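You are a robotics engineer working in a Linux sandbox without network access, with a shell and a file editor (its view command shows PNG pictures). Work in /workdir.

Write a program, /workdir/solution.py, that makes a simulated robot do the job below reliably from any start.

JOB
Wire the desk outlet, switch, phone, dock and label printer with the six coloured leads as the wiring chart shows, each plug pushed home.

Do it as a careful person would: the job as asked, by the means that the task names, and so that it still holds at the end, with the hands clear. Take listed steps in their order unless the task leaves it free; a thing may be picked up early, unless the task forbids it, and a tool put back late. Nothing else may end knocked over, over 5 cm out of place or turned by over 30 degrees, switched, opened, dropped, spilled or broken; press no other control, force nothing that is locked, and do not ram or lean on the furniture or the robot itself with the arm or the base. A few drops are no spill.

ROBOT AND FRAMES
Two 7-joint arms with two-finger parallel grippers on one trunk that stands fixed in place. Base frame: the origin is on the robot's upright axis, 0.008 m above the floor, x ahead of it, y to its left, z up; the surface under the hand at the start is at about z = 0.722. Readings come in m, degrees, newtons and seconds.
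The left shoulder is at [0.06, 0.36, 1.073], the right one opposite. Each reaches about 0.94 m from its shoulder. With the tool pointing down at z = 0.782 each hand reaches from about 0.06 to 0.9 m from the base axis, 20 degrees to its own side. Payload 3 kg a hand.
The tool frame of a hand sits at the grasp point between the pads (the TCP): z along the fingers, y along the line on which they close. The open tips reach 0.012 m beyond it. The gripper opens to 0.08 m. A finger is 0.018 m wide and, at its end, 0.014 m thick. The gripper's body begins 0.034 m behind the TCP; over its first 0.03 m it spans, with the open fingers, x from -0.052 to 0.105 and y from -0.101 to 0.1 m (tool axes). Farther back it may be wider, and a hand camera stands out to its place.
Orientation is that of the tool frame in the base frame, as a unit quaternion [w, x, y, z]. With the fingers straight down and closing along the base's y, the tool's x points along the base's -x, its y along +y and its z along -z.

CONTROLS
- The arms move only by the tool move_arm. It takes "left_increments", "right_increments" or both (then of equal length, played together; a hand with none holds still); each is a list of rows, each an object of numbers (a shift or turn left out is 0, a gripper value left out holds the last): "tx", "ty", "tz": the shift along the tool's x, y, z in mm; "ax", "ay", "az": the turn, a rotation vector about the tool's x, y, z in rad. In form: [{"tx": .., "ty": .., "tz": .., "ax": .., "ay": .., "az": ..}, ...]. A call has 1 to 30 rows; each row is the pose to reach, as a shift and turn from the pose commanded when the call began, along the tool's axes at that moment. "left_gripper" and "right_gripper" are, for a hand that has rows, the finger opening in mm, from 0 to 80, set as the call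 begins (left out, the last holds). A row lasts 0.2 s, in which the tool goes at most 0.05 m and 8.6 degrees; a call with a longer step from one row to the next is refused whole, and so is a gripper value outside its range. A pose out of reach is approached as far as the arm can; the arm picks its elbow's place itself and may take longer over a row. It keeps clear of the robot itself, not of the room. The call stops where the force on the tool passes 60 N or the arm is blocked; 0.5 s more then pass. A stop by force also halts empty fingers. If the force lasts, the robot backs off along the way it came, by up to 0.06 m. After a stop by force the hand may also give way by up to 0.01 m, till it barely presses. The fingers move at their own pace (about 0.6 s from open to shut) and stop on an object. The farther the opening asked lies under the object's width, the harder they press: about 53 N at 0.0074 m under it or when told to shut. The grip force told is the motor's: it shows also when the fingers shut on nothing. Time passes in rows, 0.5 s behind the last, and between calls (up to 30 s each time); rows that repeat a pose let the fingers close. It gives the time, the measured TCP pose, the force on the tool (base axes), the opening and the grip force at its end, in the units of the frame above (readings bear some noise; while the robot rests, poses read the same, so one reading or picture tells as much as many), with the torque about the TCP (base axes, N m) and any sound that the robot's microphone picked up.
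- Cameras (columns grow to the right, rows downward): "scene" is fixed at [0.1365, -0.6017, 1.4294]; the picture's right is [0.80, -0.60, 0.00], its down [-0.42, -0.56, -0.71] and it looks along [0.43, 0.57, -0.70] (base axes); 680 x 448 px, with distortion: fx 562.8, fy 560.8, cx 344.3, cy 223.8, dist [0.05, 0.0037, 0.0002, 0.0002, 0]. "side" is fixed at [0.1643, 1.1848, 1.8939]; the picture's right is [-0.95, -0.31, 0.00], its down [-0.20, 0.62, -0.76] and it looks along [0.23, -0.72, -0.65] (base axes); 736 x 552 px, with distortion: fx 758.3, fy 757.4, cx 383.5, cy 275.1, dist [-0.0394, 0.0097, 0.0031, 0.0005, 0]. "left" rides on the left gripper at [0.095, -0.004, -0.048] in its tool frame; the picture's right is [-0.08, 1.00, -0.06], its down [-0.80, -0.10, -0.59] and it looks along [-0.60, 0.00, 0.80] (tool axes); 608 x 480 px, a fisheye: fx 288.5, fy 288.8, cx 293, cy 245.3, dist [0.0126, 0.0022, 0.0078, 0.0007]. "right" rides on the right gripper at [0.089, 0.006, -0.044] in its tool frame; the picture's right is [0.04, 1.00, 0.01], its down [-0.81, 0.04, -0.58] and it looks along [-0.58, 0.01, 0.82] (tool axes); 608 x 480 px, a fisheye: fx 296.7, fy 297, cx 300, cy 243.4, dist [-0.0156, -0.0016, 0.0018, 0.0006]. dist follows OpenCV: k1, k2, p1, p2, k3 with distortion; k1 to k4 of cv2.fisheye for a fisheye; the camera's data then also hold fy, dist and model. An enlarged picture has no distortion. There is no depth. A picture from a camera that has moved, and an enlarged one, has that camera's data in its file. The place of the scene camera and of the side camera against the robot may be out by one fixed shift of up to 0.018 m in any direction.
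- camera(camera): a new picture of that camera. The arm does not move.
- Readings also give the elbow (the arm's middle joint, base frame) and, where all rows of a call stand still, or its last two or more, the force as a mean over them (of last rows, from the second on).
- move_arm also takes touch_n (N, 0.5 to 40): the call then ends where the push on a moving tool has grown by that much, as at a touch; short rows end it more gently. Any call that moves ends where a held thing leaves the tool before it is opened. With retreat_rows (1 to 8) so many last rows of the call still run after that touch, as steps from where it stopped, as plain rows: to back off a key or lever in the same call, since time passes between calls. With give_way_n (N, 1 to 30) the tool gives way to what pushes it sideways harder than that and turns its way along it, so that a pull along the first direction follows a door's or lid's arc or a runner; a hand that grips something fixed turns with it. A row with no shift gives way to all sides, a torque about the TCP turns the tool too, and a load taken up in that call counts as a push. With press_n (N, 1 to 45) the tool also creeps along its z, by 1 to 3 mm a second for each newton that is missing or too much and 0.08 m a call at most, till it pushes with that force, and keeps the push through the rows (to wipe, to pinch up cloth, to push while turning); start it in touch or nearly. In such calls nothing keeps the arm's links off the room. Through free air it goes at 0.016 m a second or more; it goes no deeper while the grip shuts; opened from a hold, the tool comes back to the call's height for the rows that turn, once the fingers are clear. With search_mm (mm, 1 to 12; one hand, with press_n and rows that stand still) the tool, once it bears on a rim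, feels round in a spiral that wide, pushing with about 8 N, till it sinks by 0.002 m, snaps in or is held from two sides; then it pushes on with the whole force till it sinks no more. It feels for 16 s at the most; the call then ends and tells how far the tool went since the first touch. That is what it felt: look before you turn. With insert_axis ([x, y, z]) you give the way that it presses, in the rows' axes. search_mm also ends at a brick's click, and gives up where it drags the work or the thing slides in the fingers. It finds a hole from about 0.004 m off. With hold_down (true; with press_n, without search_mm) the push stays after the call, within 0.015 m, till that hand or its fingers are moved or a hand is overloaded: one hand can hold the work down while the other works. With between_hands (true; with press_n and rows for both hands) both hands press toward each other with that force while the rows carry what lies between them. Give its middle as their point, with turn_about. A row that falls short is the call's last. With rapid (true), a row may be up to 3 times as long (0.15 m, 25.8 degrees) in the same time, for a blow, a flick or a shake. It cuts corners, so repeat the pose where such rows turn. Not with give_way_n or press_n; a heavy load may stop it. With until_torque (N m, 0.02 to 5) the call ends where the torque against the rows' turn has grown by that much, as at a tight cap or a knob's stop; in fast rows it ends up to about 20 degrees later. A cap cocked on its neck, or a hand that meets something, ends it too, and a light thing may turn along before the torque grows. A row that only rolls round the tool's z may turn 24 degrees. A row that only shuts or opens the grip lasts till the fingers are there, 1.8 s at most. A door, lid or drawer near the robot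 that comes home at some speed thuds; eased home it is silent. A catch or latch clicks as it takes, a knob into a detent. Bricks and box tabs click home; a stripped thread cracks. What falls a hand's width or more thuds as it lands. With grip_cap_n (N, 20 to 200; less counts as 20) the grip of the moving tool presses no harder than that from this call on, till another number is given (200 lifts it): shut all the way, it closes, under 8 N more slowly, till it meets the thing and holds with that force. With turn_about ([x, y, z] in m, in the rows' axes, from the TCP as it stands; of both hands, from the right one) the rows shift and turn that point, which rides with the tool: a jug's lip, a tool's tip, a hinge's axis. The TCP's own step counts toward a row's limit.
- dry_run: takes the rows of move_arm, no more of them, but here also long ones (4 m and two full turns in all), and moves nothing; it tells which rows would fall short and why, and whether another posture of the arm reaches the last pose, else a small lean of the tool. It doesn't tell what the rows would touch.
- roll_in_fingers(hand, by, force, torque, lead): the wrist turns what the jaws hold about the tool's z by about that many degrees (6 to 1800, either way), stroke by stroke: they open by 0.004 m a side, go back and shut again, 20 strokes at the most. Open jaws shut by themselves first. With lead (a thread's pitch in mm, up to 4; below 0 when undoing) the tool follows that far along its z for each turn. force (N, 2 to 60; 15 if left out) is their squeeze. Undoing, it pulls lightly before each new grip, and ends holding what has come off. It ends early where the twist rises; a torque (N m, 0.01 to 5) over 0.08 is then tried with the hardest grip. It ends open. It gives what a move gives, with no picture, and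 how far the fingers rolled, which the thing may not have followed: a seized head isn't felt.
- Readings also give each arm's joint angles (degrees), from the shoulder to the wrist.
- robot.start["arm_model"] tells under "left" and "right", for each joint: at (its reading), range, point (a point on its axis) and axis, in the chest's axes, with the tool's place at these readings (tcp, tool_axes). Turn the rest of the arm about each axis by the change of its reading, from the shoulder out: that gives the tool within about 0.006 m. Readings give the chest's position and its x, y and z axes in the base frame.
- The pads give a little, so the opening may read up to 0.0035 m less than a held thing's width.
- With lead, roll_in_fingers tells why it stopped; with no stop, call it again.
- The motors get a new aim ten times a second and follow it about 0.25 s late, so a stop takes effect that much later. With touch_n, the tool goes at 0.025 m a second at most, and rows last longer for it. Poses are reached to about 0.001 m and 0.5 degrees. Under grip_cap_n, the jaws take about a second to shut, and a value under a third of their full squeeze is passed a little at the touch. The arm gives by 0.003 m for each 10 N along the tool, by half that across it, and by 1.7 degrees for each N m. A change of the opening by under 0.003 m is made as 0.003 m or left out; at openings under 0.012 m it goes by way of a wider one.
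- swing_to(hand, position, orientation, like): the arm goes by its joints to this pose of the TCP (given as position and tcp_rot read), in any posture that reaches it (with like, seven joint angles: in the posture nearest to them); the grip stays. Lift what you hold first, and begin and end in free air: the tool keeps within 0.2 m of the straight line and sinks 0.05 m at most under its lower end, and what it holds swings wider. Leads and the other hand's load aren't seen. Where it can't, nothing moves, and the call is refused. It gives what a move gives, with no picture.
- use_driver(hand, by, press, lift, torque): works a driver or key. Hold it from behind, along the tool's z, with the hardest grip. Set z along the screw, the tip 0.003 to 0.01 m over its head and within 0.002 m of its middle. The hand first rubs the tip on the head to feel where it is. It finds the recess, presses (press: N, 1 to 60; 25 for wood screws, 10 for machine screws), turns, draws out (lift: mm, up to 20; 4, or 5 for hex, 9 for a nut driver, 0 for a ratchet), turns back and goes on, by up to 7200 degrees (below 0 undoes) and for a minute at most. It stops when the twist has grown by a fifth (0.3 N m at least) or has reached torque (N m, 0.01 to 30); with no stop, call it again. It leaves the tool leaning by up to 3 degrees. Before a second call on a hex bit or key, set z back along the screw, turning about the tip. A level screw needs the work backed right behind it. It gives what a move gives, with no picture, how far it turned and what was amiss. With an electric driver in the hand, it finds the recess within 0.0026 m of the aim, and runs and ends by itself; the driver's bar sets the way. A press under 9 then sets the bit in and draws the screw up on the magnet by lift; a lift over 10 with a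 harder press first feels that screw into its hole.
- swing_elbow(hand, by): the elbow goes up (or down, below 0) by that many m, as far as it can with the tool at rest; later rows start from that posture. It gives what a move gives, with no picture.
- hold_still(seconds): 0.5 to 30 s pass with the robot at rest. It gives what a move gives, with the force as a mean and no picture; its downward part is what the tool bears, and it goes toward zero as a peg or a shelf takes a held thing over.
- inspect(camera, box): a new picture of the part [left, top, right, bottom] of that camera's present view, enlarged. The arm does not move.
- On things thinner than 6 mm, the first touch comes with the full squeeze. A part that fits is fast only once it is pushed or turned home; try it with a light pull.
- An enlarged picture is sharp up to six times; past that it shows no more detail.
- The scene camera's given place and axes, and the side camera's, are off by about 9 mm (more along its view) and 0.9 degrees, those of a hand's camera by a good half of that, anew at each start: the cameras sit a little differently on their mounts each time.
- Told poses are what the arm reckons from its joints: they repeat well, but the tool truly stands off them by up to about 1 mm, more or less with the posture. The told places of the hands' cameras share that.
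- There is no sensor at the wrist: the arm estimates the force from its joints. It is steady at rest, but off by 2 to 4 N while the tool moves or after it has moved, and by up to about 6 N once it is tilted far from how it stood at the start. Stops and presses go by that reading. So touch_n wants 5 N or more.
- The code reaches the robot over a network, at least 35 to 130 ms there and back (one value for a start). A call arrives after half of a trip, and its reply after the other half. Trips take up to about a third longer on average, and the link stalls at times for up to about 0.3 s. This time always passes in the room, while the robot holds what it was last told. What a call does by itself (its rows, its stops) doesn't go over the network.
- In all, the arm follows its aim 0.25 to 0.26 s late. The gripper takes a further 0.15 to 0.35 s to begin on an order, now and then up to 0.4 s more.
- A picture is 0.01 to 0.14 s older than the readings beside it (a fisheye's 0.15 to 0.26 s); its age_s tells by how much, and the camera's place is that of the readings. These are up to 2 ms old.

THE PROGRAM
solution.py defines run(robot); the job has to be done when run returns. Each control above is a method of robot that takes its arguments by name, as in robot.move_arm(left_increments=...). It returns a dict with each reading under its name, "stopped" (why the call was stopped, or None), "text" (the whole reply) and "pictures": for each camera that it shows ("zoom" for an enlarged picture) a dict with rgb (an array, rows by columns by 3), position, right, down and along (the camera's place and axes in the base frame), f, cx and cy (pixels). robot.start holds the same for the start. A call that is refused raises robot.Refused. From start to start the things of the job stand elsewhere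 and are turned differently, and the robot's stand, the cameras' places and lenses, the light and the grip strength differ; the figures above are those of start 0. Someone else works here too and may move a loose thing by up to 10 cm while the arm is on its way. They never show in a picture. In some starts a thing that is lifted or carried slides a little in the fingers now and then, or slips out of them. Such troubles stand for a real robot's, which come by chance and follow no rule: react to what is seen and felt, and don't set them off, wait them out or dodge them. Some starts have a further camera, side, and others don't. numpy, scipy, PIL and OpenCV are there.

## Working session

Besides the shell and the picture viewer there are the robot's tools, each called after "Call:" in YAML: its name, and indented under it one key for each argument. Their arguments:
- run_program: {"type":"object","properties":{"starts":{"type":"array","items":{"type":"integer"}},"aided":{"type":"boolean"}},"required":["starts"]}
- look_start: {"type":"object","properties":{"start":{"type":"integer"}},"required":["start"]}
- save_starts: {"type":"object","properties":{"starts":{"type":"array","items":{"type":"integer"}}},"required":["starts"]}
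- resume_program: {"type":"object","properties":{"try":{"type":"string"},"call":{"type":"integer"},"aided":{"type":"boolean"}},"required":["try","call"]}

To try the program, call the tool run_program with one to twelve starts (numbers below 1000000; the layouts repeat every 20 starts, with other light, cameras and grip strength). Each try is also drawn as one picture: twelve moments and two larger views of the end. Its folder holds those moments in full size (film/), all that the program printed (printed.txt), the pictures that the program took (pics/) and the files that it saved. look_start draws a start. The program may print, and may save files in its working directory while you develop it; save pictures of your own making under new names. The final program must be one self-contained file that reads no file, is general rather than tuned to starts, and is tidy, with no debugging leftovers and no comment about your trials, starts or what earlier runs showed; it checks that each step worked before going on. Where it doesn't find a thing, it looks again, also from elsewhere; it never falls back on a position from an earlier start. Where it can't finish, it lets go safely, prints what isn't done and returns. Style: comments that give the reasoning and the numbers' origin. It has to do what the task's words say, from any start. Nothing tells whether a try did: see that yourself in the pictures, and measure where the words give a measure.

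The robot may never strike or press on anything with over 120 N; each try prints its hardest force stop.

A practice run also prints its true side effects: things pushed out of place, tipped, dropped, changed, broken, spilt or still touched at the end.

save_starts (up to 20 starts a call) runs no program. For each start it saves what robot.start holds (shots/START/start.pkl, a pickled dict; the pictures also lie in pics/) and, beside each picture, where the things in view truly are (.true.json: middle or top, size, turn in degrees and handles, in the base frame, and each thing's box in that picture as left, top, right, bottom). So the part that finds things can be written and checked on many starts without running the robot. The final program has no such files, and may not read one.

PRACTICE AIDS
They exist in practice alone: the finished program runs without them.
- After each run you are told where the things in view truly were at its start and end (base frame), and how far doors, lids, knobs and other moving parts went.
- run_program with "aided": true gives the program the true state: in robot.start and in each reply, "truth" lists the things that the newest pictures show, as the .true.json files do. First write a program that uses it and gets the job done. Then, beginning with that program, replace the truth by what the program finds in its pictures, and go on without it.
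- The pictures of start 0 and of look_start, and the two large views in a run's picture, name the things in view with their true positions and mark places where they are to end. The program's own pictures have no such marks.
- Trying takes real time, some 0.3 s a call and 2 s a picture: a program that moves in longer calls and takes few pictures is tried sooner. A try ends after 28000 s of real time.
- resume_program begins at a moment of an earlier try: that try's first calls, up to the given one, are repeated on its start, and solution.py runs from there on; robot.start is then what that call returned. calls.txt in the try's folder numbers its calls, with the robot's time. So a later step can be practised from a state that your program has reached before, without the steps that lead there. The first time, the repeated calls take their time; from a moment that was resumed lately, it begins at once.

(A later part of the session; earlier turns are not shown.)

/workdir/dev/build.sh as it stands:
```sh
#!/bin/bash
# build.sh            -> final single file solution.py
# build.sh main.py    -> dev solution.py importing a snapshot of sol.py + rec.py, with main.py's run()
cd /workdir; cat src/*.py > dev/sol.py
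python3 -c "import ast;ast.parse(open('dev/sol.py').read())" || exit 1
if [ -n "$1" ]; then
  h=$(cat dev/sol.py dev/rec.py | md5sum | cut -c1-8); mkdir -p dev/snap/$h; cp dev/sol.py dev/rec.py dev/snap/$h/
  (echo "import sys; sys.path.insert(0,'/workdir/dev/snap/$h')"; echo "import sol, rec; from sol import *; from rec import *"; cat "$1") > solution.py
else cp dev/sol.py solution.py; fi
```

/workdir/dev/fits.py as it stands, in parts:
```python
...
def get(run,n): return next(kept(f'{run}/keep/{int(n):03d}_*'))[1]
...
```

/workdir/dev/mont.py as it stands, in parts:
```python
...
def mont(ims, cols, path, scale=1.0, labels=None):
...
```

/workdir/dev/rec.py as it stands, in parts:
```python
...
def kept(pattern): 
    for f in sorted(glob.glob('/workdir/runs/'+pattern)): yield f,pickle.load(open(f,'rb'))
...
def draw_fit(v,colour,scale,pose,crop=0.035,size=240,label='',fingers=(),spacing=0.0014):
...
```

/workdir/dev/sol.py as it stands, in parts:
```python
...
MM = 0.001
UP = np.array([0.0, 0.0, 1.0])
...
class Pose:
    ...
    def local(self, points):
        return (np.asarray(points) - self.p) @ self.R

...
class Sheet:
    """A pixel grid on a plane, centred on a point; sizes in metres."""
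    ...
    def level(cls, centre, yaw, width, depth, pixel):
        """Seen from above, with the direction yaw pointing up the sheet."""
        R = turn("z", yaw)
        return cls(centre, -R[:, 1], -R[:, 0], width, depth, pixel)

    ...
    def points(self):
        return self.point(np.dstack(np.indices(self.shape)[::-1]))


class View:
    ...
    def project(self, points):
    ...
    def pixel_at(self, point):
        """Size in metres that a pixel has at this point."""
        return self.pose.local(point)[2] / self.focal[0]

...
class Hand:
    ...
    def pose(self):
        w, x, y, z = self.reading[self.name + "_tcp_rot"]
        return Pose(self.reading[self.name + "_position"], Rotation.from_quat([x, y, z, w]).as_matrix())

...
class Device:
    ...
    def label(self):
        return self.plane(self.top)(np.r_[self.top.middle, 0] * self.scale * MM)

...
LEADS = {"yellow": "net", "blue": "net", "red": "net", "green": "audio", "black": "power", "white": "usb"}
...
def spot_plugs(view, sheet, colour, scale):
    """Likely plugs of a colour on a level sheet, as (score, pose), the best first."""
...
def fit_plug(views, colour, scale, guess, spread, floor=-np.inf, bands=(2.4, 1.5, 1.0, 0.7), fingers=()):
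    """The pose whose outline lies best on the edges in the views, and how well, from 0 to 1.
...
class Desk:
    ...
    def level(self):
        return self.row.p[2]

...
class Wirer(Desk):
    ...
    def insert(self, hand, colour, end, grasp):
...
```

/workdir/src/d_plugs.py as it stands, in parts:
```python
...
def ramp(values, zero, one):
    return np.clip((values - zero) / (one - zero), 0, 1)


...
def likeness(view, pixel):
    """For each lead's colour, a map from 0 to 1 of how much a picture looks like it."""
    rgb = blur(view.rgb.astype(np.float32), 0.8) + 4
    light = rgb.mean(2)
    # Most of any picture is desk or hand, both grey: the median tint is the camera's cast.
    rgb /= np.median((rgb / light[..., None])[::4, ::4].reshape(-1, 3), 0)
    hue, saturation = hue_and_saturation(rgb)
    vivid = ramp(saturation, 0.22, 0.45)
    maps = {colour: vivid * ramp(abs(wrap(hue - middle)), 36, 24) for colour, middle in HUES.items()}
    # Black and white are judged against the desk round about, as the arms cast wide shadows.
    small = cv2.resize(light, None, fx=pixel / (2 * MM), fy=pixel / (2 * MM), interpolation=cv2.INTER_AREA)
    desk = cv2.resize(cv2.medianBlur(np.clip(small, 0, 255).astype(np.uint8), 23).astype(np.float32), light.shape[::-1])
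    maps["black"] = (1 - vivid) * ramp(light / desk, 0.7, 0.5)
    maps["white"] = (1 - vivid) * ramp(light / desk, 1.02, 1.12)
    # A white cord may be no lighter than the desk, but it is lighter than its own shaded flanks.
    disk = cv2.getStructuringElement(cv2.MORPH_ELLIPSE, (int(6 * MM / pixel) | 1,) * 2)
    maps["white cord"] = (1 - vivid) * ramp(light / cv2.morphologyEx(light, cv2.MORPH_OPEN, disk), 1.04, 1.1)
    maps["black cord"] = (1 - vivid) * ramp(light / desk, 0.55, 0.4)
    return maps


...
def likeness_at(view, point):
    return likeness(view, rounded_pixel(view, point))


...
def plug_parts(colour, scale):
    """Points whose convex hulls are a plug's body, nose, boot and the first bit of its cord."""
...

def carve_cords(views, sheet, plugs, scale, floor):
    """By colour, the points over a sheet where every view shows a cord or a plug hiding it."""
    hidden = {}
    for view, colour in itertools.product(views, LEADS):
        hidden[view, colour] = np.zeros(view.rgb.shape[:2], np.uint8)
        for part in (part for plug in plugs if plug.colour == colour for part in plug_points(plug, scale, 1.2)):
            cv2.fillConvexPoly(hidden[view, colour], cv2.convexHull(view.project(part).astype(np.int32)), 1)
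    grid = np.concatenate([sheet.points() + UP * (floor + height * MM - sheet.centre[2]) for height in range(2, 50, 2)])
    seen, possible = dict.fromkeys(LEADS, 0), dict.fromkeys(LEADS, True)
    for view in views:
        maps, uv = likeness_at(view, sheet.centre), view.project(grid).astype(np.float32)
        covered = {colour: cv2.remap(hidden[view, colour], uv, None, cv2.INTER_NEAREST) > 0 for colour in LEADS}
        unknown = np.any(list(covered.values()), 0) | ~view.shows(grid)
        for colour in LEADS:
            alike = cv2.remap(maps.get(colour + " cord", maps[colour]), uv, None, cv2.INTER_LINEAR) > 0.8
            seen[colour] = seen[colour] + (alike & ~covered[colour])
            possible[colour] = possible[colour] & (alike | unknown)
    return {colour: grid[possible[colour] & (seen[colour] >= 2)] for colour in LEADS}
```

```bash
cd /workdir && cat dev/rec.py dev/sum.py dev/fits.py dev/t6.py dev/t7.py dev/t5.py dev/t3.py dev/t2.py dev/mont.py dev/m_all.py; ls runs; du -sh runs; df -h . | tail -1
```

```text
import sys, sol, pickle, os, cv2, numpy as np, copyreg, time, glob, functools
np.set_printoptions(precision=4,suppress=True,linewidth=170)
def _mkview(d,png,p,R):
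    v=sol.View(dict(d,rgb=cv2.imdecode(png,1))); v.pose=sol.Pose(p,R); return v
def _redview(v):
    if not hasattr(v,'png'): v.png=cv2.imencode('.png',v.rgb)[1]
    return _mkview,({k:x for k,x in v.shot.items() if k!='rgb'},v.png,v.pose.p,v.pose.R)
copyreg.pickle(sol.View,_redview)
_devs={}
def _mkdev(name,pose,scale):
    import copy
    if name not in _devs: _devs[name]=sol.Device(name)
    d=object.__new__(sol.Device); d.__dict__.update(_devs[name].__dict__); d.pose,d.scale=pose,scale; return d
copyreg.pickle(sol.Device,lambda d:(_mkdev,(d.name,d.pose,d.scale)))
def _state(o): return {k:v for k,v in o.__dict__.items() if k not in('robot','lens','reading','views')}
sol.Hand.__getstate__=_state; sol.Desk.__getstate__=_state
_n=[0]
def keep(tag,**kw):
    os.makedirs('keep',exist_ok=True); _n[0]+=1
    pickle.dump(kw,open(f'keep/{_n[0]:03d}_{tag}.pkl','wb')); return _n[0]
def kept(pattern): 
    for f in sorted(glob.glob('/workdir/runs/'+pattern)): yield f,pickle.load(open(f,'rb'))
sys.tracebacklimit=6
def log(*a):
    with open('log.txt','a') as f: print(*a,file=f)
def ypr(p,frame=None):
    R=p.R if frame is None else frame.R.T@p.R
    return np.round(sol.Rotation.from_matrix(R).as_euler('ZYX',degrees=True),1)
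def draw_fit(v,colour,scale,pose,crop=0.035,size=240,label='',fingers=(),spacing=0.0014):
    P=sol.outline(v,sol.plug_parts(colour,scale),pose,spacing,fingers)[0]
    c=v.project(pose.p); k=size/2/(crop/v.pixel_at(pose.p))
    M=np.array([[-k,0,size/2+k*c[0]],[0,-k,size/2+k*c[1]]])
    im=cv2.warpAffine(v.rgb[...,::-1].copy(),M,(size,size),flags=cv2.INTER_LINEAR)
    im=np.clip(im*(200/max(np.percentile(im,98),1)),0,255).astype(np.uint8)
    for u in v.project(pose(P)): cv2.circle(im,np.rint((M@np.r_[u,1])*16).astype(int),14,(255,0,255),-1,cv2.LINE_AA,4)
    cv2.putText(im,label,(2,12),0,0.42,(0,255,255),1)
    return im
_t0=time.time(); ROBOT=[None]; NCALL=[0]
def _fmt(a):
    if isinstance(a,np.ndarray): return '['+' '.join('%.1f'%v for v in a.ravel())+']'
    if isinstance(a,float): return '%.2f'%a
    return str(a)
def trace(tag,*a,**k):
    extra=''
    if k: extra='#%d'%keep(tag,**k)
    if tag=='plan':
        g=k['grasp']; extra+=' ypr'+_fmt(ypr(k['plug'].pose,k['desk'].row))
        if g: G=g.held.inverse(); extra+=' cost %.1f crowd %.1f lean %.0f grip%s open %.0f stance%s'%(g.cost,g.crowding,np.degrees(np.arcsin(G.R[0,2])),_fmt(G.p*1000),g.opening*1000,_fmt(ypr(g.pose@g.held,k['desk'].row)))
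        else: extra+=' NO GRASP'
    if tag in('scan','study'): extra+=' '+' '.join('%s%.2f%s'%(p.colour[:3],p.score,np.rint(k['desk'].row.local(p.pose.p)*1000).astype(int).tolist()) for p in k['plugs']).replace(', ',',')
    log('%d|%ds'%(NCALL[0],time.time()-_t0),tag,*map(_fmt,a),extra)
class Counted:
    def __init__(s,r): s.r=r
    def __getattr__(s,n):
        f=getattr(s.r,n)
        if n in('start','Refused'): return f
        def g(**k): NCALL[0]+=1; return f(**k)
        return g
import sys,re
for run in sys.argv[1:]:
    print('==',run); cur=[]
    for l in open(f'/workdir/runs/{run}/log.txt'):
        w=l.split()
        if len(w)<2: continue
        if w[1]=='plan': cur=[w[0].split('|')[0],re.sub(r"[(',)]",'',' '.join(w[2:6]))]+[' '.join(re.findall(r'crowd \S+ lean \S+|NO GRASP',l))]
        elif w[1]=='mouth': cur.append('m'+''.join(l.split('mouth')[1].strip()))
        elif w[1]=='held': cur.append('h'+w[2]+w[-1])
        elif w[1]=='push':
            d,f=re.findall(r'\[(\S+) ',l); cur.append('%s:%.0f%s'%(d,float(f),'*' if 'snap' in l else '')) if float(f)>3.5 else None
        elif w[1]=='search': cur.append('SEARCH'+w[2])
        elif w[1] in('touched',): cur.append(w[1]+w[2])
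        elif w[1]=='carried' and w[2]=='False': cur.append('CARRYSTOP')
        elif w[1]=='RESULT': print(*cur,w[-1]); cur=[]
import sys; sys.path.insert(0,'/workdir/dev')
from rec import *; from sol import *; from mont import mont
def get(run,n): return next(kept(f'{run}/keep/{int(n):03d}_*'))[1]
if __name__=='__main__':
    size,cols,crop=int(sys.argv[1]),int(sys.argv[2]),float(sys.argv[3]); ims=[]
    for a in sys.argv[4:]:
        if 'start' in a: run=a; continue
        d=get(run,a); p=d['plugs'][0]
        ims.append(draw_fit(d['views'][0],p.colour,d['desk'].scale,p.pose,crop,size,f'{run[9:]}#{a} {p.score:.2f}'))
    mont(ims,cols,'/workdir/v/a.png')
import sys; sys.path.insert(0,'/workdir/dev')
from rec import *; from sol import *; from mont import mont
from fits import get
CASES={'011_start0':[6,22,35,41,47,64,70,77,84,91],'011_start7':[12,23,30,43,49,55,62,85,93,108,114],'011_start1':[6,22,28,34,40,47,72,78,93,107]}
def pads(tool,o): return [tool(box_points([-9, 0, -30], [9, 14, 12.5], 50) * [MM, side * MM, MM] + [0, side * o / 2, 0]) for side in (-1, 1)]
if __name__=='__main__':
  ims=[]
  for run,ns in CASES.items():
    for n in ns:
        d=get(run,n); c=d['plugs'][0].colour; sc=d['desk'].scale; o=(SHAPES[LEADS[c]].width*sc-1)*MM
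        s,h=fit_held(d['views'][0],d['tool'],o,c,sc,d['held'],(2,1,1.5,5,4,1.5))
        tw=d['held'].twist_to(h)*[1000,1000,1000,57.3,57.3,57.3]
        ims.append(draw_fit(d['views'][0],c,sc,d['tool']@h,0.017,225,'%.2f %.1f %.1f %.1f|%.0f %.0f %.0f'%(s,*tw),pads(d['tool'],o),0.001))
  mont(ims,8,'v/a.png')
import sys; sys.path.insert(0,'/workdir/dev')
from rec import *; from sol import *; from mont import mont
from fits import get
BGR=dict(yellow=(0,255,255),blue=(255,200,0),red=(80,80,255),green=(0,255,0),black=(255,0,255),white=(0,140,255))
def show_study(d,redo=True,size=330):
    desk=d['desk']; views=d['views']; middle=np.r_[d['point'][:2],desk.level+7*MM]
    plugs,cords=d['plugs'],d['cords']
    if redo:
        plugs=find_plugs(views,Sheet.level(middle,desk.row.yaw,0.19,0.19,1.25*MM),LEADS,desk.scale,desk.level)
        cords=carve_cords(views,Sheet.level(middle,desk.row.yaw,0.13,0.13,MM),plugs,desk.scale,desk.level)
        so=desk.solids(); cords={c:p[so.depth_of(p+2*MM*UP)<-3*MM] for c,p in cords.items()}
    sh=Sheet.level(middle,desk.row.yaw,0.13,0.13,0.13/size)
    im=views[0].flatten(sh)[...,::-1]; im=np.clip(im*130/np.median(im),0,255).astype(np.uint8).copy(); hm=np.zeros_like(im)
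    allp=[]
    for c,P in cords.items():
        for u in np.unique(sh.uv(P).astype(int),axis=0): im[np.clip(u[1],0,size-1),np.clip(u[0],0,size-1)]=BGR[c]
    P=np.concatenate(list(cords.values())); P=P[np.argsort(P[:,2])]
    lut=cv2.applyColorMap(np.arange(256,dtype=np.uint8)[None],cv2.COLORMAP_JET)[0]
    for p in P: cv2.circle(hm,sh.uv(p).astype(int),1,lut[int(np.clip((p[2]-desk.level)/0.045*255,0,255))].tolist(),-1)
    for p in plugs:
        for part in plug_points(p,desk.scale): cv2.polylines(hm,[cv2.convexHull(sh.uv(part).astype(np.int32))],True,(255,255,255))
        cv2.putText(hm,'%.2f'%p.score,sh.uv(p.pose.p).astype(int)-[14,0],0,0.4,(255,255,255))
    return np.hstack([im,hm])
if __name__=='__main__':
    ims=[]
    for a in sys.argv[2:]:
        if 'start' in a: run=a; continue
        ims.append(show_study(get(run,a),sys.argv[1]=='1',300))
    mont(ims,3,'/workdir/v/a.png')
import sys; sys.path.insert(0,'/workdir/dev')
from rec import *; from sol import *; from mont import mont
# refit study data with the new fit; also find best body size per colour
from collections import defaultdict
res=defaultdict(list); t=time.time(); n=0
for f,d in kept('011_*/keep/*study*'):
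    desk=d['desk']
    for p in d['plugs']:
        if norm(p.pose.p-d['point'])>0.04 or p.pose.p[2]-desk.level>0.009: continue
        g=Pose(p.pose.p+[0.002,-0.001,0.002],turn('z',p.pose.yaw+4))
        s,q=fit_plug(d['views'],p.colour,desk.scale,g,(3,3,5,25,10,10),desk.level); n+=1
        res[p.colour].append([p.score,s,(p.pose.p[2]-desk.level)*1000,(q.p[2]-desk.level)*1000,*abs(ypr(p.pose)[1:]),*abs(ypr(q)[1:]),norm(p.pose.p-q.p)*1000])
print((time.time()-t)/n,'old s,new s,old z,new z,old|p r|,new|p r|,d')
for c,r in res.items(): print(c,len(r),np.median(r,0).round(2),'min s',np.min(r,0)[1].round(2),'max d',np.max(r,0)[-1].round(1))
import sys; sys.path.insert(0,'/workdir/dev')
from rec import *; from sol import *; from mont import mont
from t2 import mosaic
ims=[]
for f,d in list(kept('009_*/keep/*survey*'))+list(kept('010_*/keep/*survey*')):
    desk=d['desk']; out=[]
    for c in LEADS:
        cands=[]
        for v,y in zip(d['views'],(-0.5,-0.38,-0.26,-0.14,-0.02,0.1,0.2)):
            sh=Sheet.level(desk.row([-0.14,y,0.007]),desk.row.yaw,0.26,0.34,1.25*MM)
            cands+=[(s,p) for s,p in spot_plugs(v,sh,c,desk.scale) if abs(desk.row.local(p.p)[1]-y)<0.09 and desk.row.local(p.p)[0]<-0.015]
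        cands.sort(key=lambda a:-a[0]); keepc=[]
        for s,p in cands:
            if all(norm(p.p-q.p)>0.011 for _,q in keepc): keepc.append((s,p))
        tr=[t for t in (d['truth'] or []) if t['name']==c+' plug']
        def err(p):
            if not tr: return ''
            t=min(tr,key=lambda t:norm(np.array(t['centre'])-p.p)); e=norm(np.array(t['centre'])-p.p)*1000
            return '' if e<4 else '!'
        out.append(c[:3]+' '+','.join('%.2f%s'%(s,err(p)) for s,p in keepc[:3]))
    print(f.split('/')[3][4:],' | '.join(out))
import sys; sys.path.insert(0,'/workdir/dev')
from rec import *; from sol import *; from mont import mont
def mosaic(d,px=1.2*MM):
    desk=d['desk']; sh=Sheet.level(desk.row([-0.11,-0.15,0.006]),desk.row.yaw,0.98,0.36,px)
    P=sh.points(); out=np.zeros(sh.shape+(3,),np.float32); best=np.full(sh.shape,9.)
    for v in d['views']:
        im=v.flatten(sh); ok=v.shows(P); dist=np.where(ok,norm((P-v.pose.p)[...,:2]),9)
        im*=150/np.median(im[ok],0); m=dist<best; out[m]=im[m]; best=np.minimum(best,dist)
    return sh,np.clip(out,0,255).astype(np.uint8)[...,::-1].copy()
if __name__=='__main__':
    L=list(kept('010_*/keep/*survey*'))
    mont([mosaic(d)[1] for f,d in L],2,'v/a.png',1,[f.split('/')[3] for f,d in L])
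import cv2, numpy as np
def mont(ims, cols, path, scale=1.0, labels=None):
    ims=[cv2.imread(i) if isinstance(i,str) else i for i in ims]
    ims=[cv2.resize(i,None,fx=scale,fy=scale,interpolation=cv2.INTER_AREA if scale<1 else cv2.INTER_CUBIC) if scale!=1 else i.copy() for i in ims]
    h=max(i.shape[0] for i in ims); w=max(i.shape[1] for i in ims)
    rows=(len(ims)+cols-1)//cols
    out=np.zeros((rows*h,cols*w,3),np.uint8)
    for k,i in enumerate(ims):
        if i.ndim==2: i=cv2.cvtColor(i,cv2.COLOR_GRAY2BGR)
        i=np.ascontiguousarray(i)
        if labels: cv2.putText(i,str(labels[k]),(4,16),0,0.5,(0,255,255),1)
        out[(k//cols)*h:(k//cols)*h+i.shape[0],(k%cols)*w:(k%cols)*w+i.shape[1]]=i
    cv2.imwrite(path,out)
def run(robot):
    sol.trace=rec.trace
    w=Wirer(Counted(robot)); w.survey(); rec.trace('survey',w.scale,desk=w)
    w.wire()
    print('home',len(w.home))
002_start0
003_start0
004_start0
005_start0
006_start0
007_start0
008_start0
009_start0
009_start1
009_start2
009_start3
010_start10
010_start11
010_start4
010_start5
010_start6
010_start7
010_start8
010_start9
011_start0
011_start1
011_start7
1.1G	runs
/dev/vda        252G  2.6G   79G   4% /
```

```bash
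cd /workdir && ls runs/011_start0 runs/011_start0/film && cat runs/011_start0/printed.txt | tail -20 && python3 dev/t2.py 2>&1 | tail -3
```

```text
runs/011_start0:
calls.txt
film
film.png
keep
log.txt
pics
printed.txt
solution.py

runs/011_start0/film:
00_0s.png
01_46s.png
02_83s.png
03_134s.png
04_212s.png
05_303s.png
06_476s.png
07_622s.png
08_774s.png
09_954s.png
10_1118s.png
11_1350s.png
home 9
```

View /workdir/v/a.png

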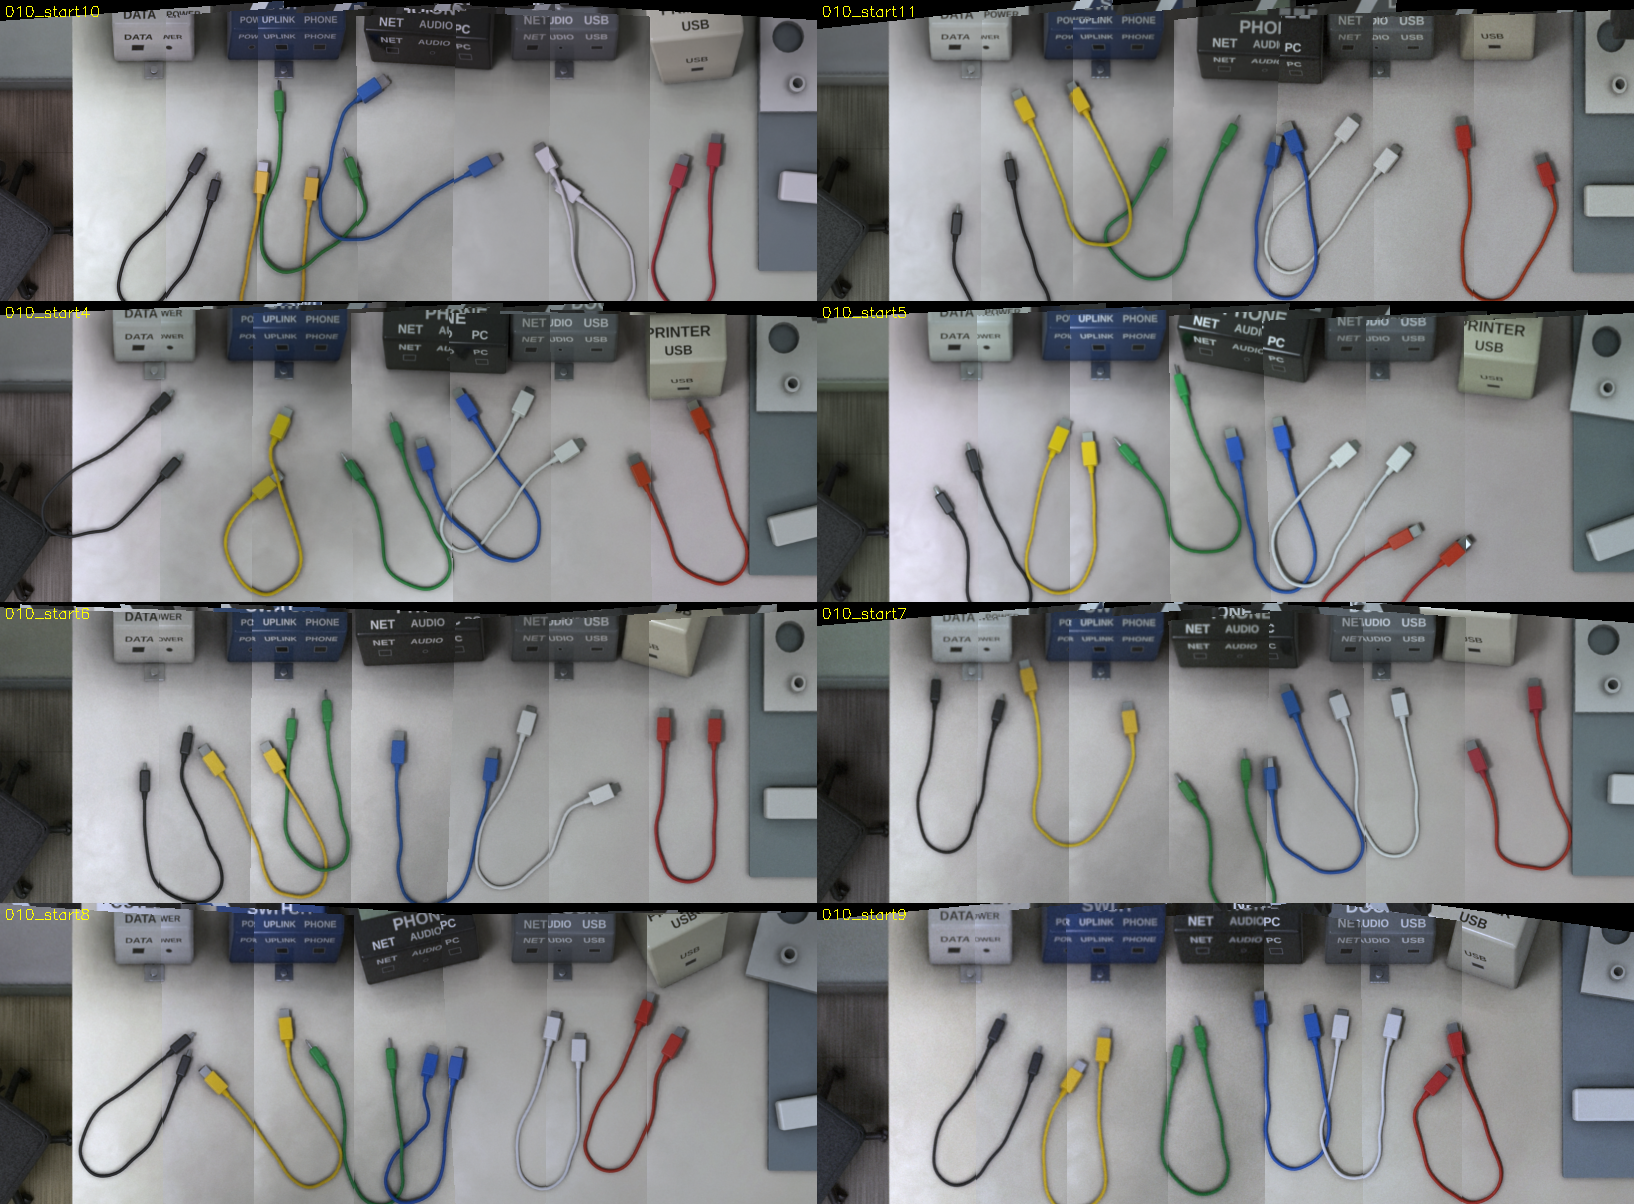

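View /workdir/runs/011_start0/film.png

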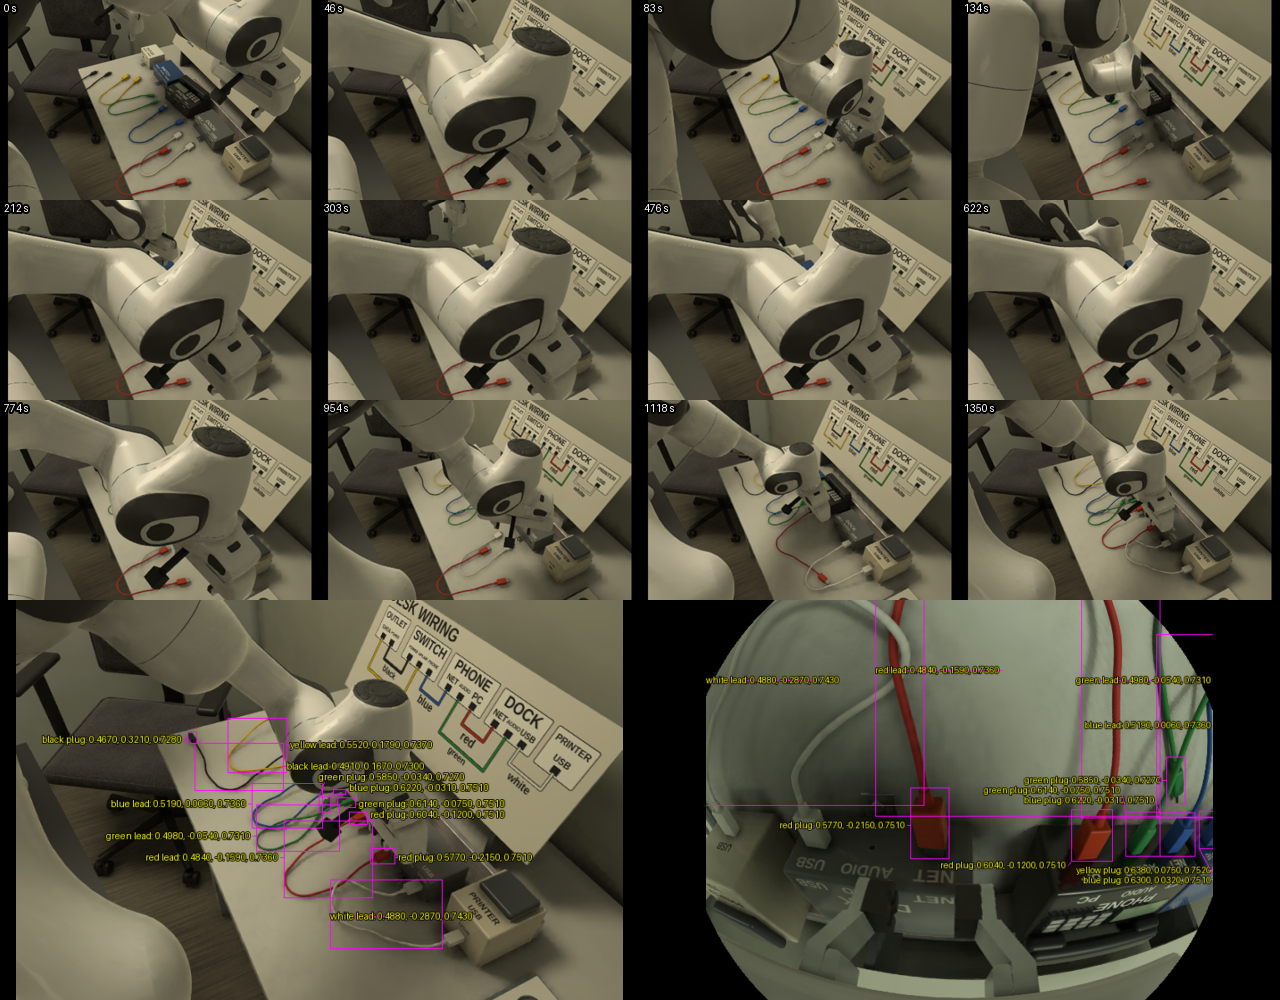

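```bash
cd /workdir && python3 dev/sum.py 011_start0 011_start1 2>&1 | tail -40; tail -3 runs/011_start0/calls.txt; python3 - <<'E' 2>&1 | tail -20
import re,collections
L=open('/workdir/runs/011_start0/calls.txt').read().splitlines()
print(L[:3]); print(L[100:104])
E
```

```text
149 black SWITCH 0 left crowd 2.9 lean 8 h0.61#6 h0.67#7 -3.2:6 -2.1:9 -1.1:13 -1.1:19 -1.1:23 -0.9:30 -0.5:35 -0.5:40 -0.5:47 h0.57#8 True
193 black OUTLET 1 left crowd 6.1 lean 8 False
207 black OUTLET 1 left crowd 5.8 lean 8 False
221 black OUTLET 1 left crowd 6.5 lean 8 False
235 yellow OUTLET 0 left crowd 0.0 lean 8 h0.74#22 m[0.0 0.1 0.5] -10.7:6 -9.5:9 -9.1:13 -8.0:16 -7.3:20 -5.3:20 -3.6:21* -3.1:26 SEARCH[-3.2 h0.73#23 False
275 yellow OUTLET 0 left crowd 0.5 lean 8 CARRYSTOP h0.59#28 h0.65#29 m[0.0 -0.1 0.7] -10.6:8 -10.6:12 -10.6:18 SEARCH[-0.7 h0.66#30 True
311 yellow SWITCH 1 left crowd 0.4 lean 22 h0.82#35 m[0.0 -0.6 0.8] -2.6:5 -1.5:8 1.8:4* 2.4:11 2.4:14 2.3:21 2.3:27 h0.75#36 True
354 blue SWITCH 2 left crowd 0.0 lean 8 h0.79#41 m[0.0 -0.0 0.5] -7.7:5 -5.1:5 -4.7:9 -3.6:12 -3.0:18 1.1:9* 1.2:15 1.1:22 1.1:28 h0.72#42 True
395 blue PHONE 0 right crowd 0.0 lean 8 h0.53#47 m[0.0 -0.1 1.2] h0.75#48 m[0.0 -0.3 1.0] h0.78#49 m[0.0 0.1 1.2] -8.5:4 -5.9:6 -4.7:10 -4.5:13 -0.9:10* -0.4:14 0.4:17 0.4:22 0.4:27 h0.72#50 True
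442 green DOCK 1 right crowd 9.7 lean 8 False
458 green PHONE 1 right crowd 4.1 lean 0 False
474 green DOCK 1 right crowd 9.7 lean 8 False
490 green PHONE 1 right crowd 2.9 lean 0 h0.63#64 m[0.0 0.4 0.9] -7.0:4 -4.5:4 -3.8:6 -2.8:8 -1.7:11 1.4:10* 2.3:12 2.3:17 2.3:23 2.3:28 h0.63#65 True
532 white PRINTER 0 right crowd 0.1 lean 22 h0.71#70 m[0.0 -0.2 0.4] h0.72#71 m[0.0 -0.6 0.4] -8.3:4 -7.7:8 -6.3:11 -4.1:10 -2.1:10* -2.1:16 -2.0:23 -2.1:30 h0.82#72 True
572 white DOCK 2 right crowd 0.4 lean 15 h0.66#77 m[0.0 -0.1 0.8] h0.72#78 m[0.0 0.1 0.8] -9.1:5 -9.1:10 -9.1:17 SEARCH[-1.2 h0.79#79 True
608 red PHONE 2 right crowd 1.6 lean 8 h0.55#84 m[0.0 0.3 1.4] h0.58#85 m[0.0 0.1 1.6] -6.4:7 -6.3:9 -6.3:16 -6.3:22 -6.4:28 -6.3:35 -6.3:41 -6.3:46 SEARCH[4.0 h0.62#86 True
653 red DOCK 0 right crowd 0.0 lean 8 h0.68#91 m[0.0 -0.1 0.8] h0.71#92 m[0.0 -0.0 0.7] -12.4:4 -12.4:10 -12.4:17 SEARCH[-3.6 h0.65#93 False
691 red DOCK 0 right crowd 1.1 lean 8 CARRYSTOP h0.57#98 h0.78#99 m[0.0 0.2 1.1] -13.5:10 -13.5:14 SEARCH[-5.7 h0.73#100 False
725 red DOCK 0 right crowd 0.8 lean 8 CARRYSTOP h0.49#105 -13.1:7 -13.1:13 SEARCH[-10.7 h0.66#106 False
== 011_start1
151 black SWITCH 0 left crowd 0.0 lean 0 h0.55#6 m[0.0 0.0 0.1] h0.60#7 m[0.0 0.0 0.4] -8.1:5 -8.0:11 -8.0:19 SEARCH[-3.7 h0.65#8 False
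188 black OUTLET 1 left crowd 7.0 lean 8 False
202 black OUTLET 1 left crowd 7.5 lean 8 False
216 black OUTLET 1 left crowd 6.2 lean 0 False
230 yellow OUTLET 0 left crowd 0.0 lean 8 h0.81#22 m[0.0 0.2 0.3] -8.7:4 -7.4:8 -5.3:6 -4.7:12 -3.7:17 -3.0:21 1.0:14* 1.0:18 1.0:28 h0.69#23 True
271 yellow SWITCH 1 left crowd 0.5 lean 8 h0.82#28 m[0.0 0.1 0.0] -10.4:6 -9.4:9 -6.5:9 -6.1:13 -5.3:18 -1.2:11* -0.5:15 -0.5:22 -0.5:27 h0.64#29 True
310 blue SWITCH 2 left crowd 0.0 lean 8 h0.77#34 m[0.0 0.2 0.3] -9.4:4 -8.2:7 -5.7:4 -5.5:7 -4.7:11 -3.4:16 0.5:11* 0.5:16 0.6:25 h0.64#35 True
350 blue PHONE 0 left crowd 0.1 lean 8 h0.76#40 m[0.0 0.4 1.0] h0.74#41 m[0.0 0.4 0.7] -5.9:6 -4.3:11 -4.3:16 -3.4:22 -2.9:26 -1.7:28 -1.4:32 3.9:20* 4.0:25 4.1:31 h0.66#42 True
396 green DOCK 1 right crowd 0.0 lean 8 h0.71#47 m[0.0 0.0 0.4] h0.72#48 m[0.0 0.2 0.4] -8.3:5 -7.4:8 -6.1:10 -5.6:12 -3.7:14 -3.7:21 -3.8:25 -3.8:32 -3.7:39 -3.4:46 SEARCH[-3.8 h0.78#49 False
443 green PHONE 1 left crowd 3.9 lean 8 False
457 green PHONE 1 left crowd 2.4 lean 8 CARRYSTOP h0.80#57 -19.3:4 -19.4:5 -19.1:5 -18.8:5 -19.4:6 -20.1:5 -22.4:4 -23.0:6 -23.7:4 -24.4:6 -24.5:8 -24.6:6 -24.9:5 -25.1:7 SEARCH[-17.7 h0.82#58 False
515 green PHONE 1 left crowd 0.8 lean 15 h0.77#63 m[0.0 0.2 1.3] -7.1:6 -6.3:8 -3.6:7 -3.0:11 -2.1:16 -1.8:19 -1.0:22 2.9:15* 2.9:22 2.9:29 h0.67#64 True
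558 white PRINTER 0 right crowd 4.2 lean 22 False
572 white DOCK 2 right crowd 0.1 lean 22 h0.77#72 m[0.0 0.2 0.5] -4.7:5 -3.3:10 -2.9:13 -2.2:16 1.9:13* 1.9:19 1.9:23 2.0:30 h0.82#73 True
611 white PRINTER 0 right crowd 0.0 lean 22 h0.83#78 m[0.0 0.0 0.2] h0.65#79 -9.5:8 -9.6:14 SEARCH[-7.6 h0.81#80 False
646 white PRINTER 0 right crowd 0.3 lean 22 h0.56#85 m[0.0 0.1 -0.0] h0.77#86 m[0.0 -0.0 0.1] h0.55#87 m[0.0 0.1 -0.0] -3.0:7 -3.0:14 -3.1:16 -3.1:23 -3.0:30 -1.3:34 0.2:34 1.5:38 1.5:44 h0.71#88 True
692 red PHONE 2 right crowd 0.0 lean 8 h0.70#93 m[0.0 0.5 0.8] h0.70#94 m[0.0 0.3 0.8] -13.1:8 -11.9:12 -11.5:14 SEARCH[-7.7 h0.75#95 False
729 red PHONE 2 right crowd 0.8 lean 15 CARRYSTOP h0.73#100 -23.7:30 SEARCH[-24.9 h0.63#101 False
765 red DOCK 0 right crowd 0.1 lean 8 h0.79#107 m[0.0 0.4 0.6] -11.3:7 -8.7:4 -7.4:7 -5.1:8 -4.6:12 -4.4:16 -3.8:20 -3.7:26 0.8:19* 0.9:26 h0.70#108 True
806 red PHONE 2 left crowd 0.0 lean 8 CARRYSTOP h0.72#113 -13.6:5 -12.4:8 -12.0:11 -11.7:15 SEARCH[-6.7 h0.78#114 False
741 1347.0 s inspect
742 1348.9 s move_arm
743 1350.3 s move_arm
['1 1.1 s hold_still', '2 1.1 s camera', '3 1.2 s camera']
['101 150.7 s move_arm', '102 150.8 s inspect', '103 153.7 s move_arm', '104 153.7 s inspect']
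```

```bash
cd /workdir && time python3 dev/t7.py 1 011_start0 10 44 67 81 011_start7 59 111 011_start1 10 51 66 2>&1 | tail
```

```text
real	0m14.765s
user	0m19.631s
sys	0m0.618s
```

View /workdir/v/a.png

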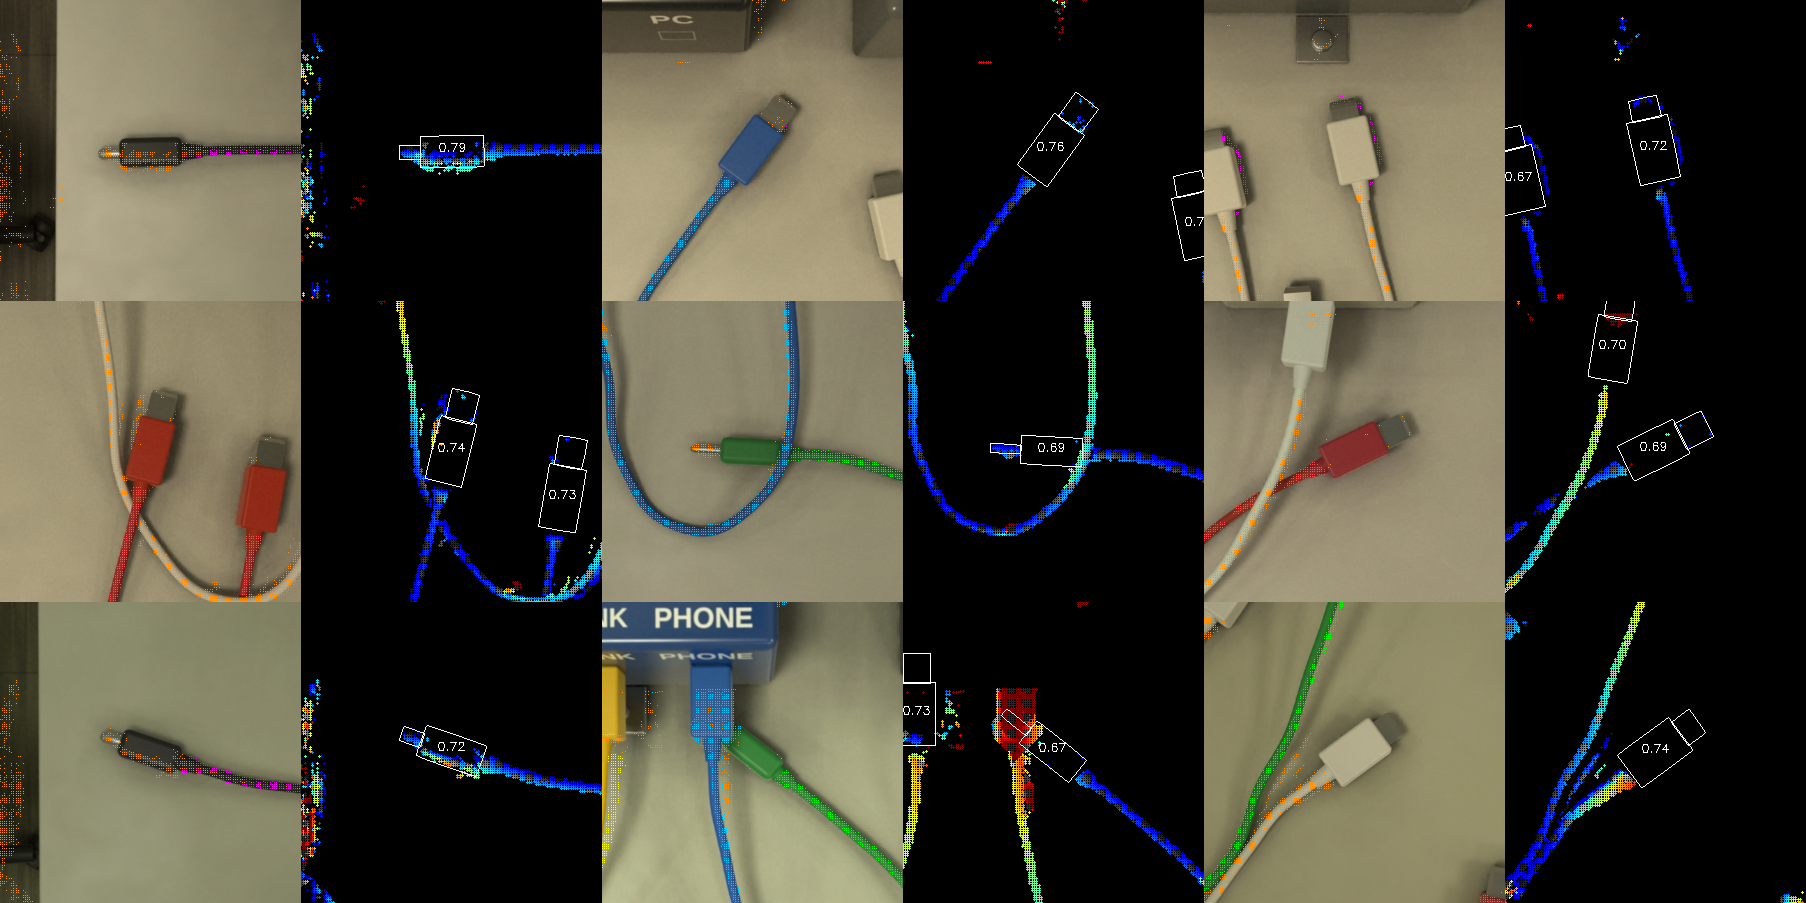

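```bash
cd /workdir && python3 - <<'E'
s=open('src/d_plugs.py').read()
a=s.index('def carve_cords')
s=s[:a]+'''def carve_cords(views, sheet, plugs, scale, floor):
    """By colour, the points over a sheet where every view shows a cord or a plug hiding it."""
    layers = np.array([sheet.points() + UP * (floor + height * MM - sheet.centre[2]) for height in range(2, 46, 2)])
    grid, looks = np.concatenate(layers), 0
    agree = dict.fromkeys(LEADS, True)
    for view in views:
        free = np.ones(view.rgb.shape[:2], np.uint8)
        for part in (plug.pose(part) for plug in plugs for part in plug_parts(plug.colour, scale * 1.08)[:2]):
            cv2.fillConvexPoly(free, cv2.convexHull(view.project(part).astype(np.int32)), 0)
        maps, uv = likeness_at(view, sheet.centre), view.project(grid).astype(np.float32)
        shown = cv2.remap(free, uv, None, cv2.INTER_NEAREST) > 0
        looks = looks + shown
        for colour in LEADS:
            alike = cv2.remap(maps.get(colour + " cord", maps[colour]), uv, None, cv2.INTER_LINEAR) > 0.8
            agree[colour] = agree[colour] & (alike | ~shown)
    cords = {}
    for colour in LEADS:
        # Glints and shadows leave only crumbs; 15 mm of a cord fill some 70 points.
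        pieces, _ = ndimage.label((agree[colour] & (looks >= 2)).reshape(layers.shape[:3]), np.ones((3, 3, 3)))
        cords[colour] = layers[(pieces > 0) & (np.bincount(pieces.ravel())[pieces] > 70)]
    return cords
'''
s=s.replace('''    maps["white cord"] = (1 - vivid) * ramp(light / cv2.morphologyEx(light, cv2.MORPH_OPEN, disk), 1.04, 1.1)
''','''    ridge = ramp(light / cv2.morphologyEx(light, cv2.MORPH_OPEN, disk), 1.04, 1.1)
    maps["white cord"] = (1 - vivid) * ridge * ramp(light / np.maximum(desk, 0.6 * np.median(desk)), 0.85, 0.95)
''')
open('src/d_plugs.py','w').write(s)
E
dev/build.sh dev/m_all.py; python3 dev/t7.py 1 011_start0 10 44 67 81 011_start7 59 111 011_start1 10 51 66 2>&1 | tail
```

```text
(no output)
```

View /workdir/v/a.png

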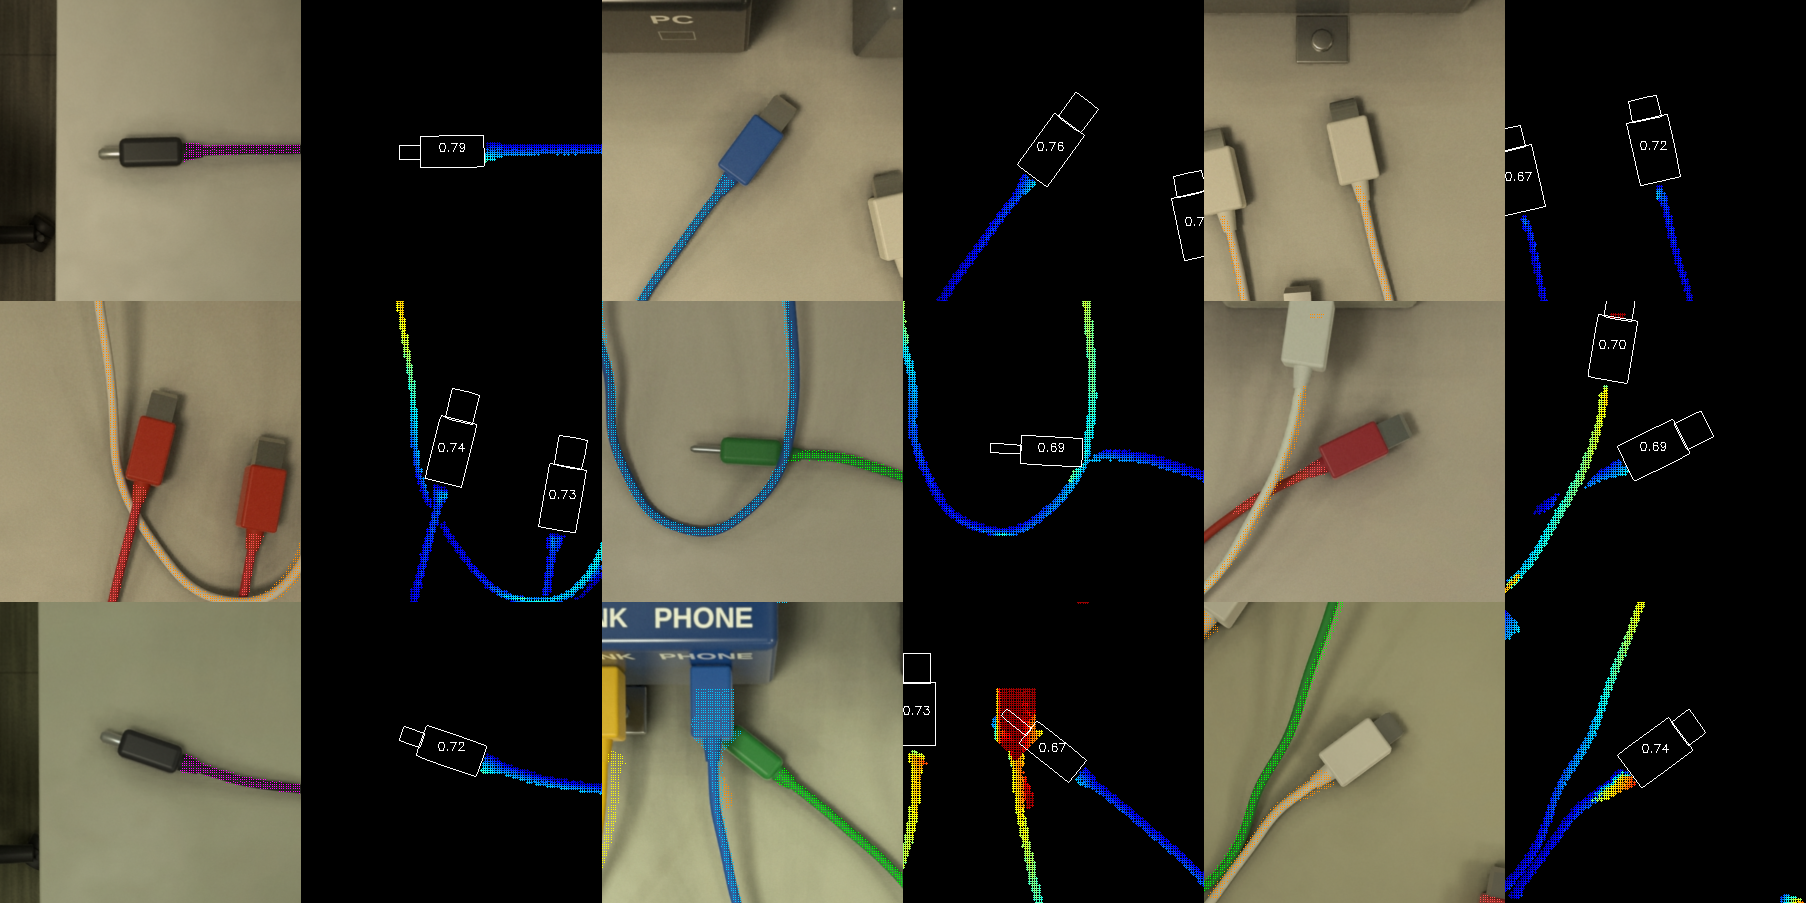

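```bash
cd /workdir && cat > dev/t8.py <<'E'
import sys; sys.path.insert(0,'/workdir/dev')
from rec import *; from sol import *; from mont import mont
rows=[]; t0=time.time(); n=0
for f,d in list(kept('009_*/keep/*survey*'))+list(kept('010_*/keep/*survey*')):
    desk=d['desk']
    for v,y in list(zip(d['views'],(-0.5,-0.38,-0.26,-0.14,-0.02,0.1,0.2)))[1::2]:
        sh=Sheet.level(desk.row([-0.14,y,0.007]),desk.row.yaw,0.30,0.34,1.25*MM); n+=1
        for c in LEADS:
            for s,p in spot_plugs(v,sh,c,desk.scale):
                if desk.row.local(p.p)[0]>-0.012 or s<0.5: continue
                s2,q=fit_plug([v],c,desk.scale,p,(3,3,0.1,15,3,10),bands=(2.4,1.5,1.0))
                rows.append((s,s2,c,f.split('/')[3][9:],draw_fit(v,c,desk.scale,q,0.04,110,'%.2f %.2f %s'%(s,s2,c[0]),spacing=0.004)))
print((time.time()-t0)/n,len(rows), v.pose.p[2]-desk.level, v.pixel_at(sh.centre))
rows.sort(key=lambda r:-(r[0]+r[1]))
mid=[r for r in rows if r[0]+r[1]<1.58][:96]
print(len([r for r in rows if r[0]+r[1]>=1.58]))
mont([r[4] for r in mid],16,'v/a.png')
E
python3 dev/t8.py 2>&1 | tail
```

```text
1.8703454931577046 1096 0.3013962035096862 0.000671246554335797
154
```

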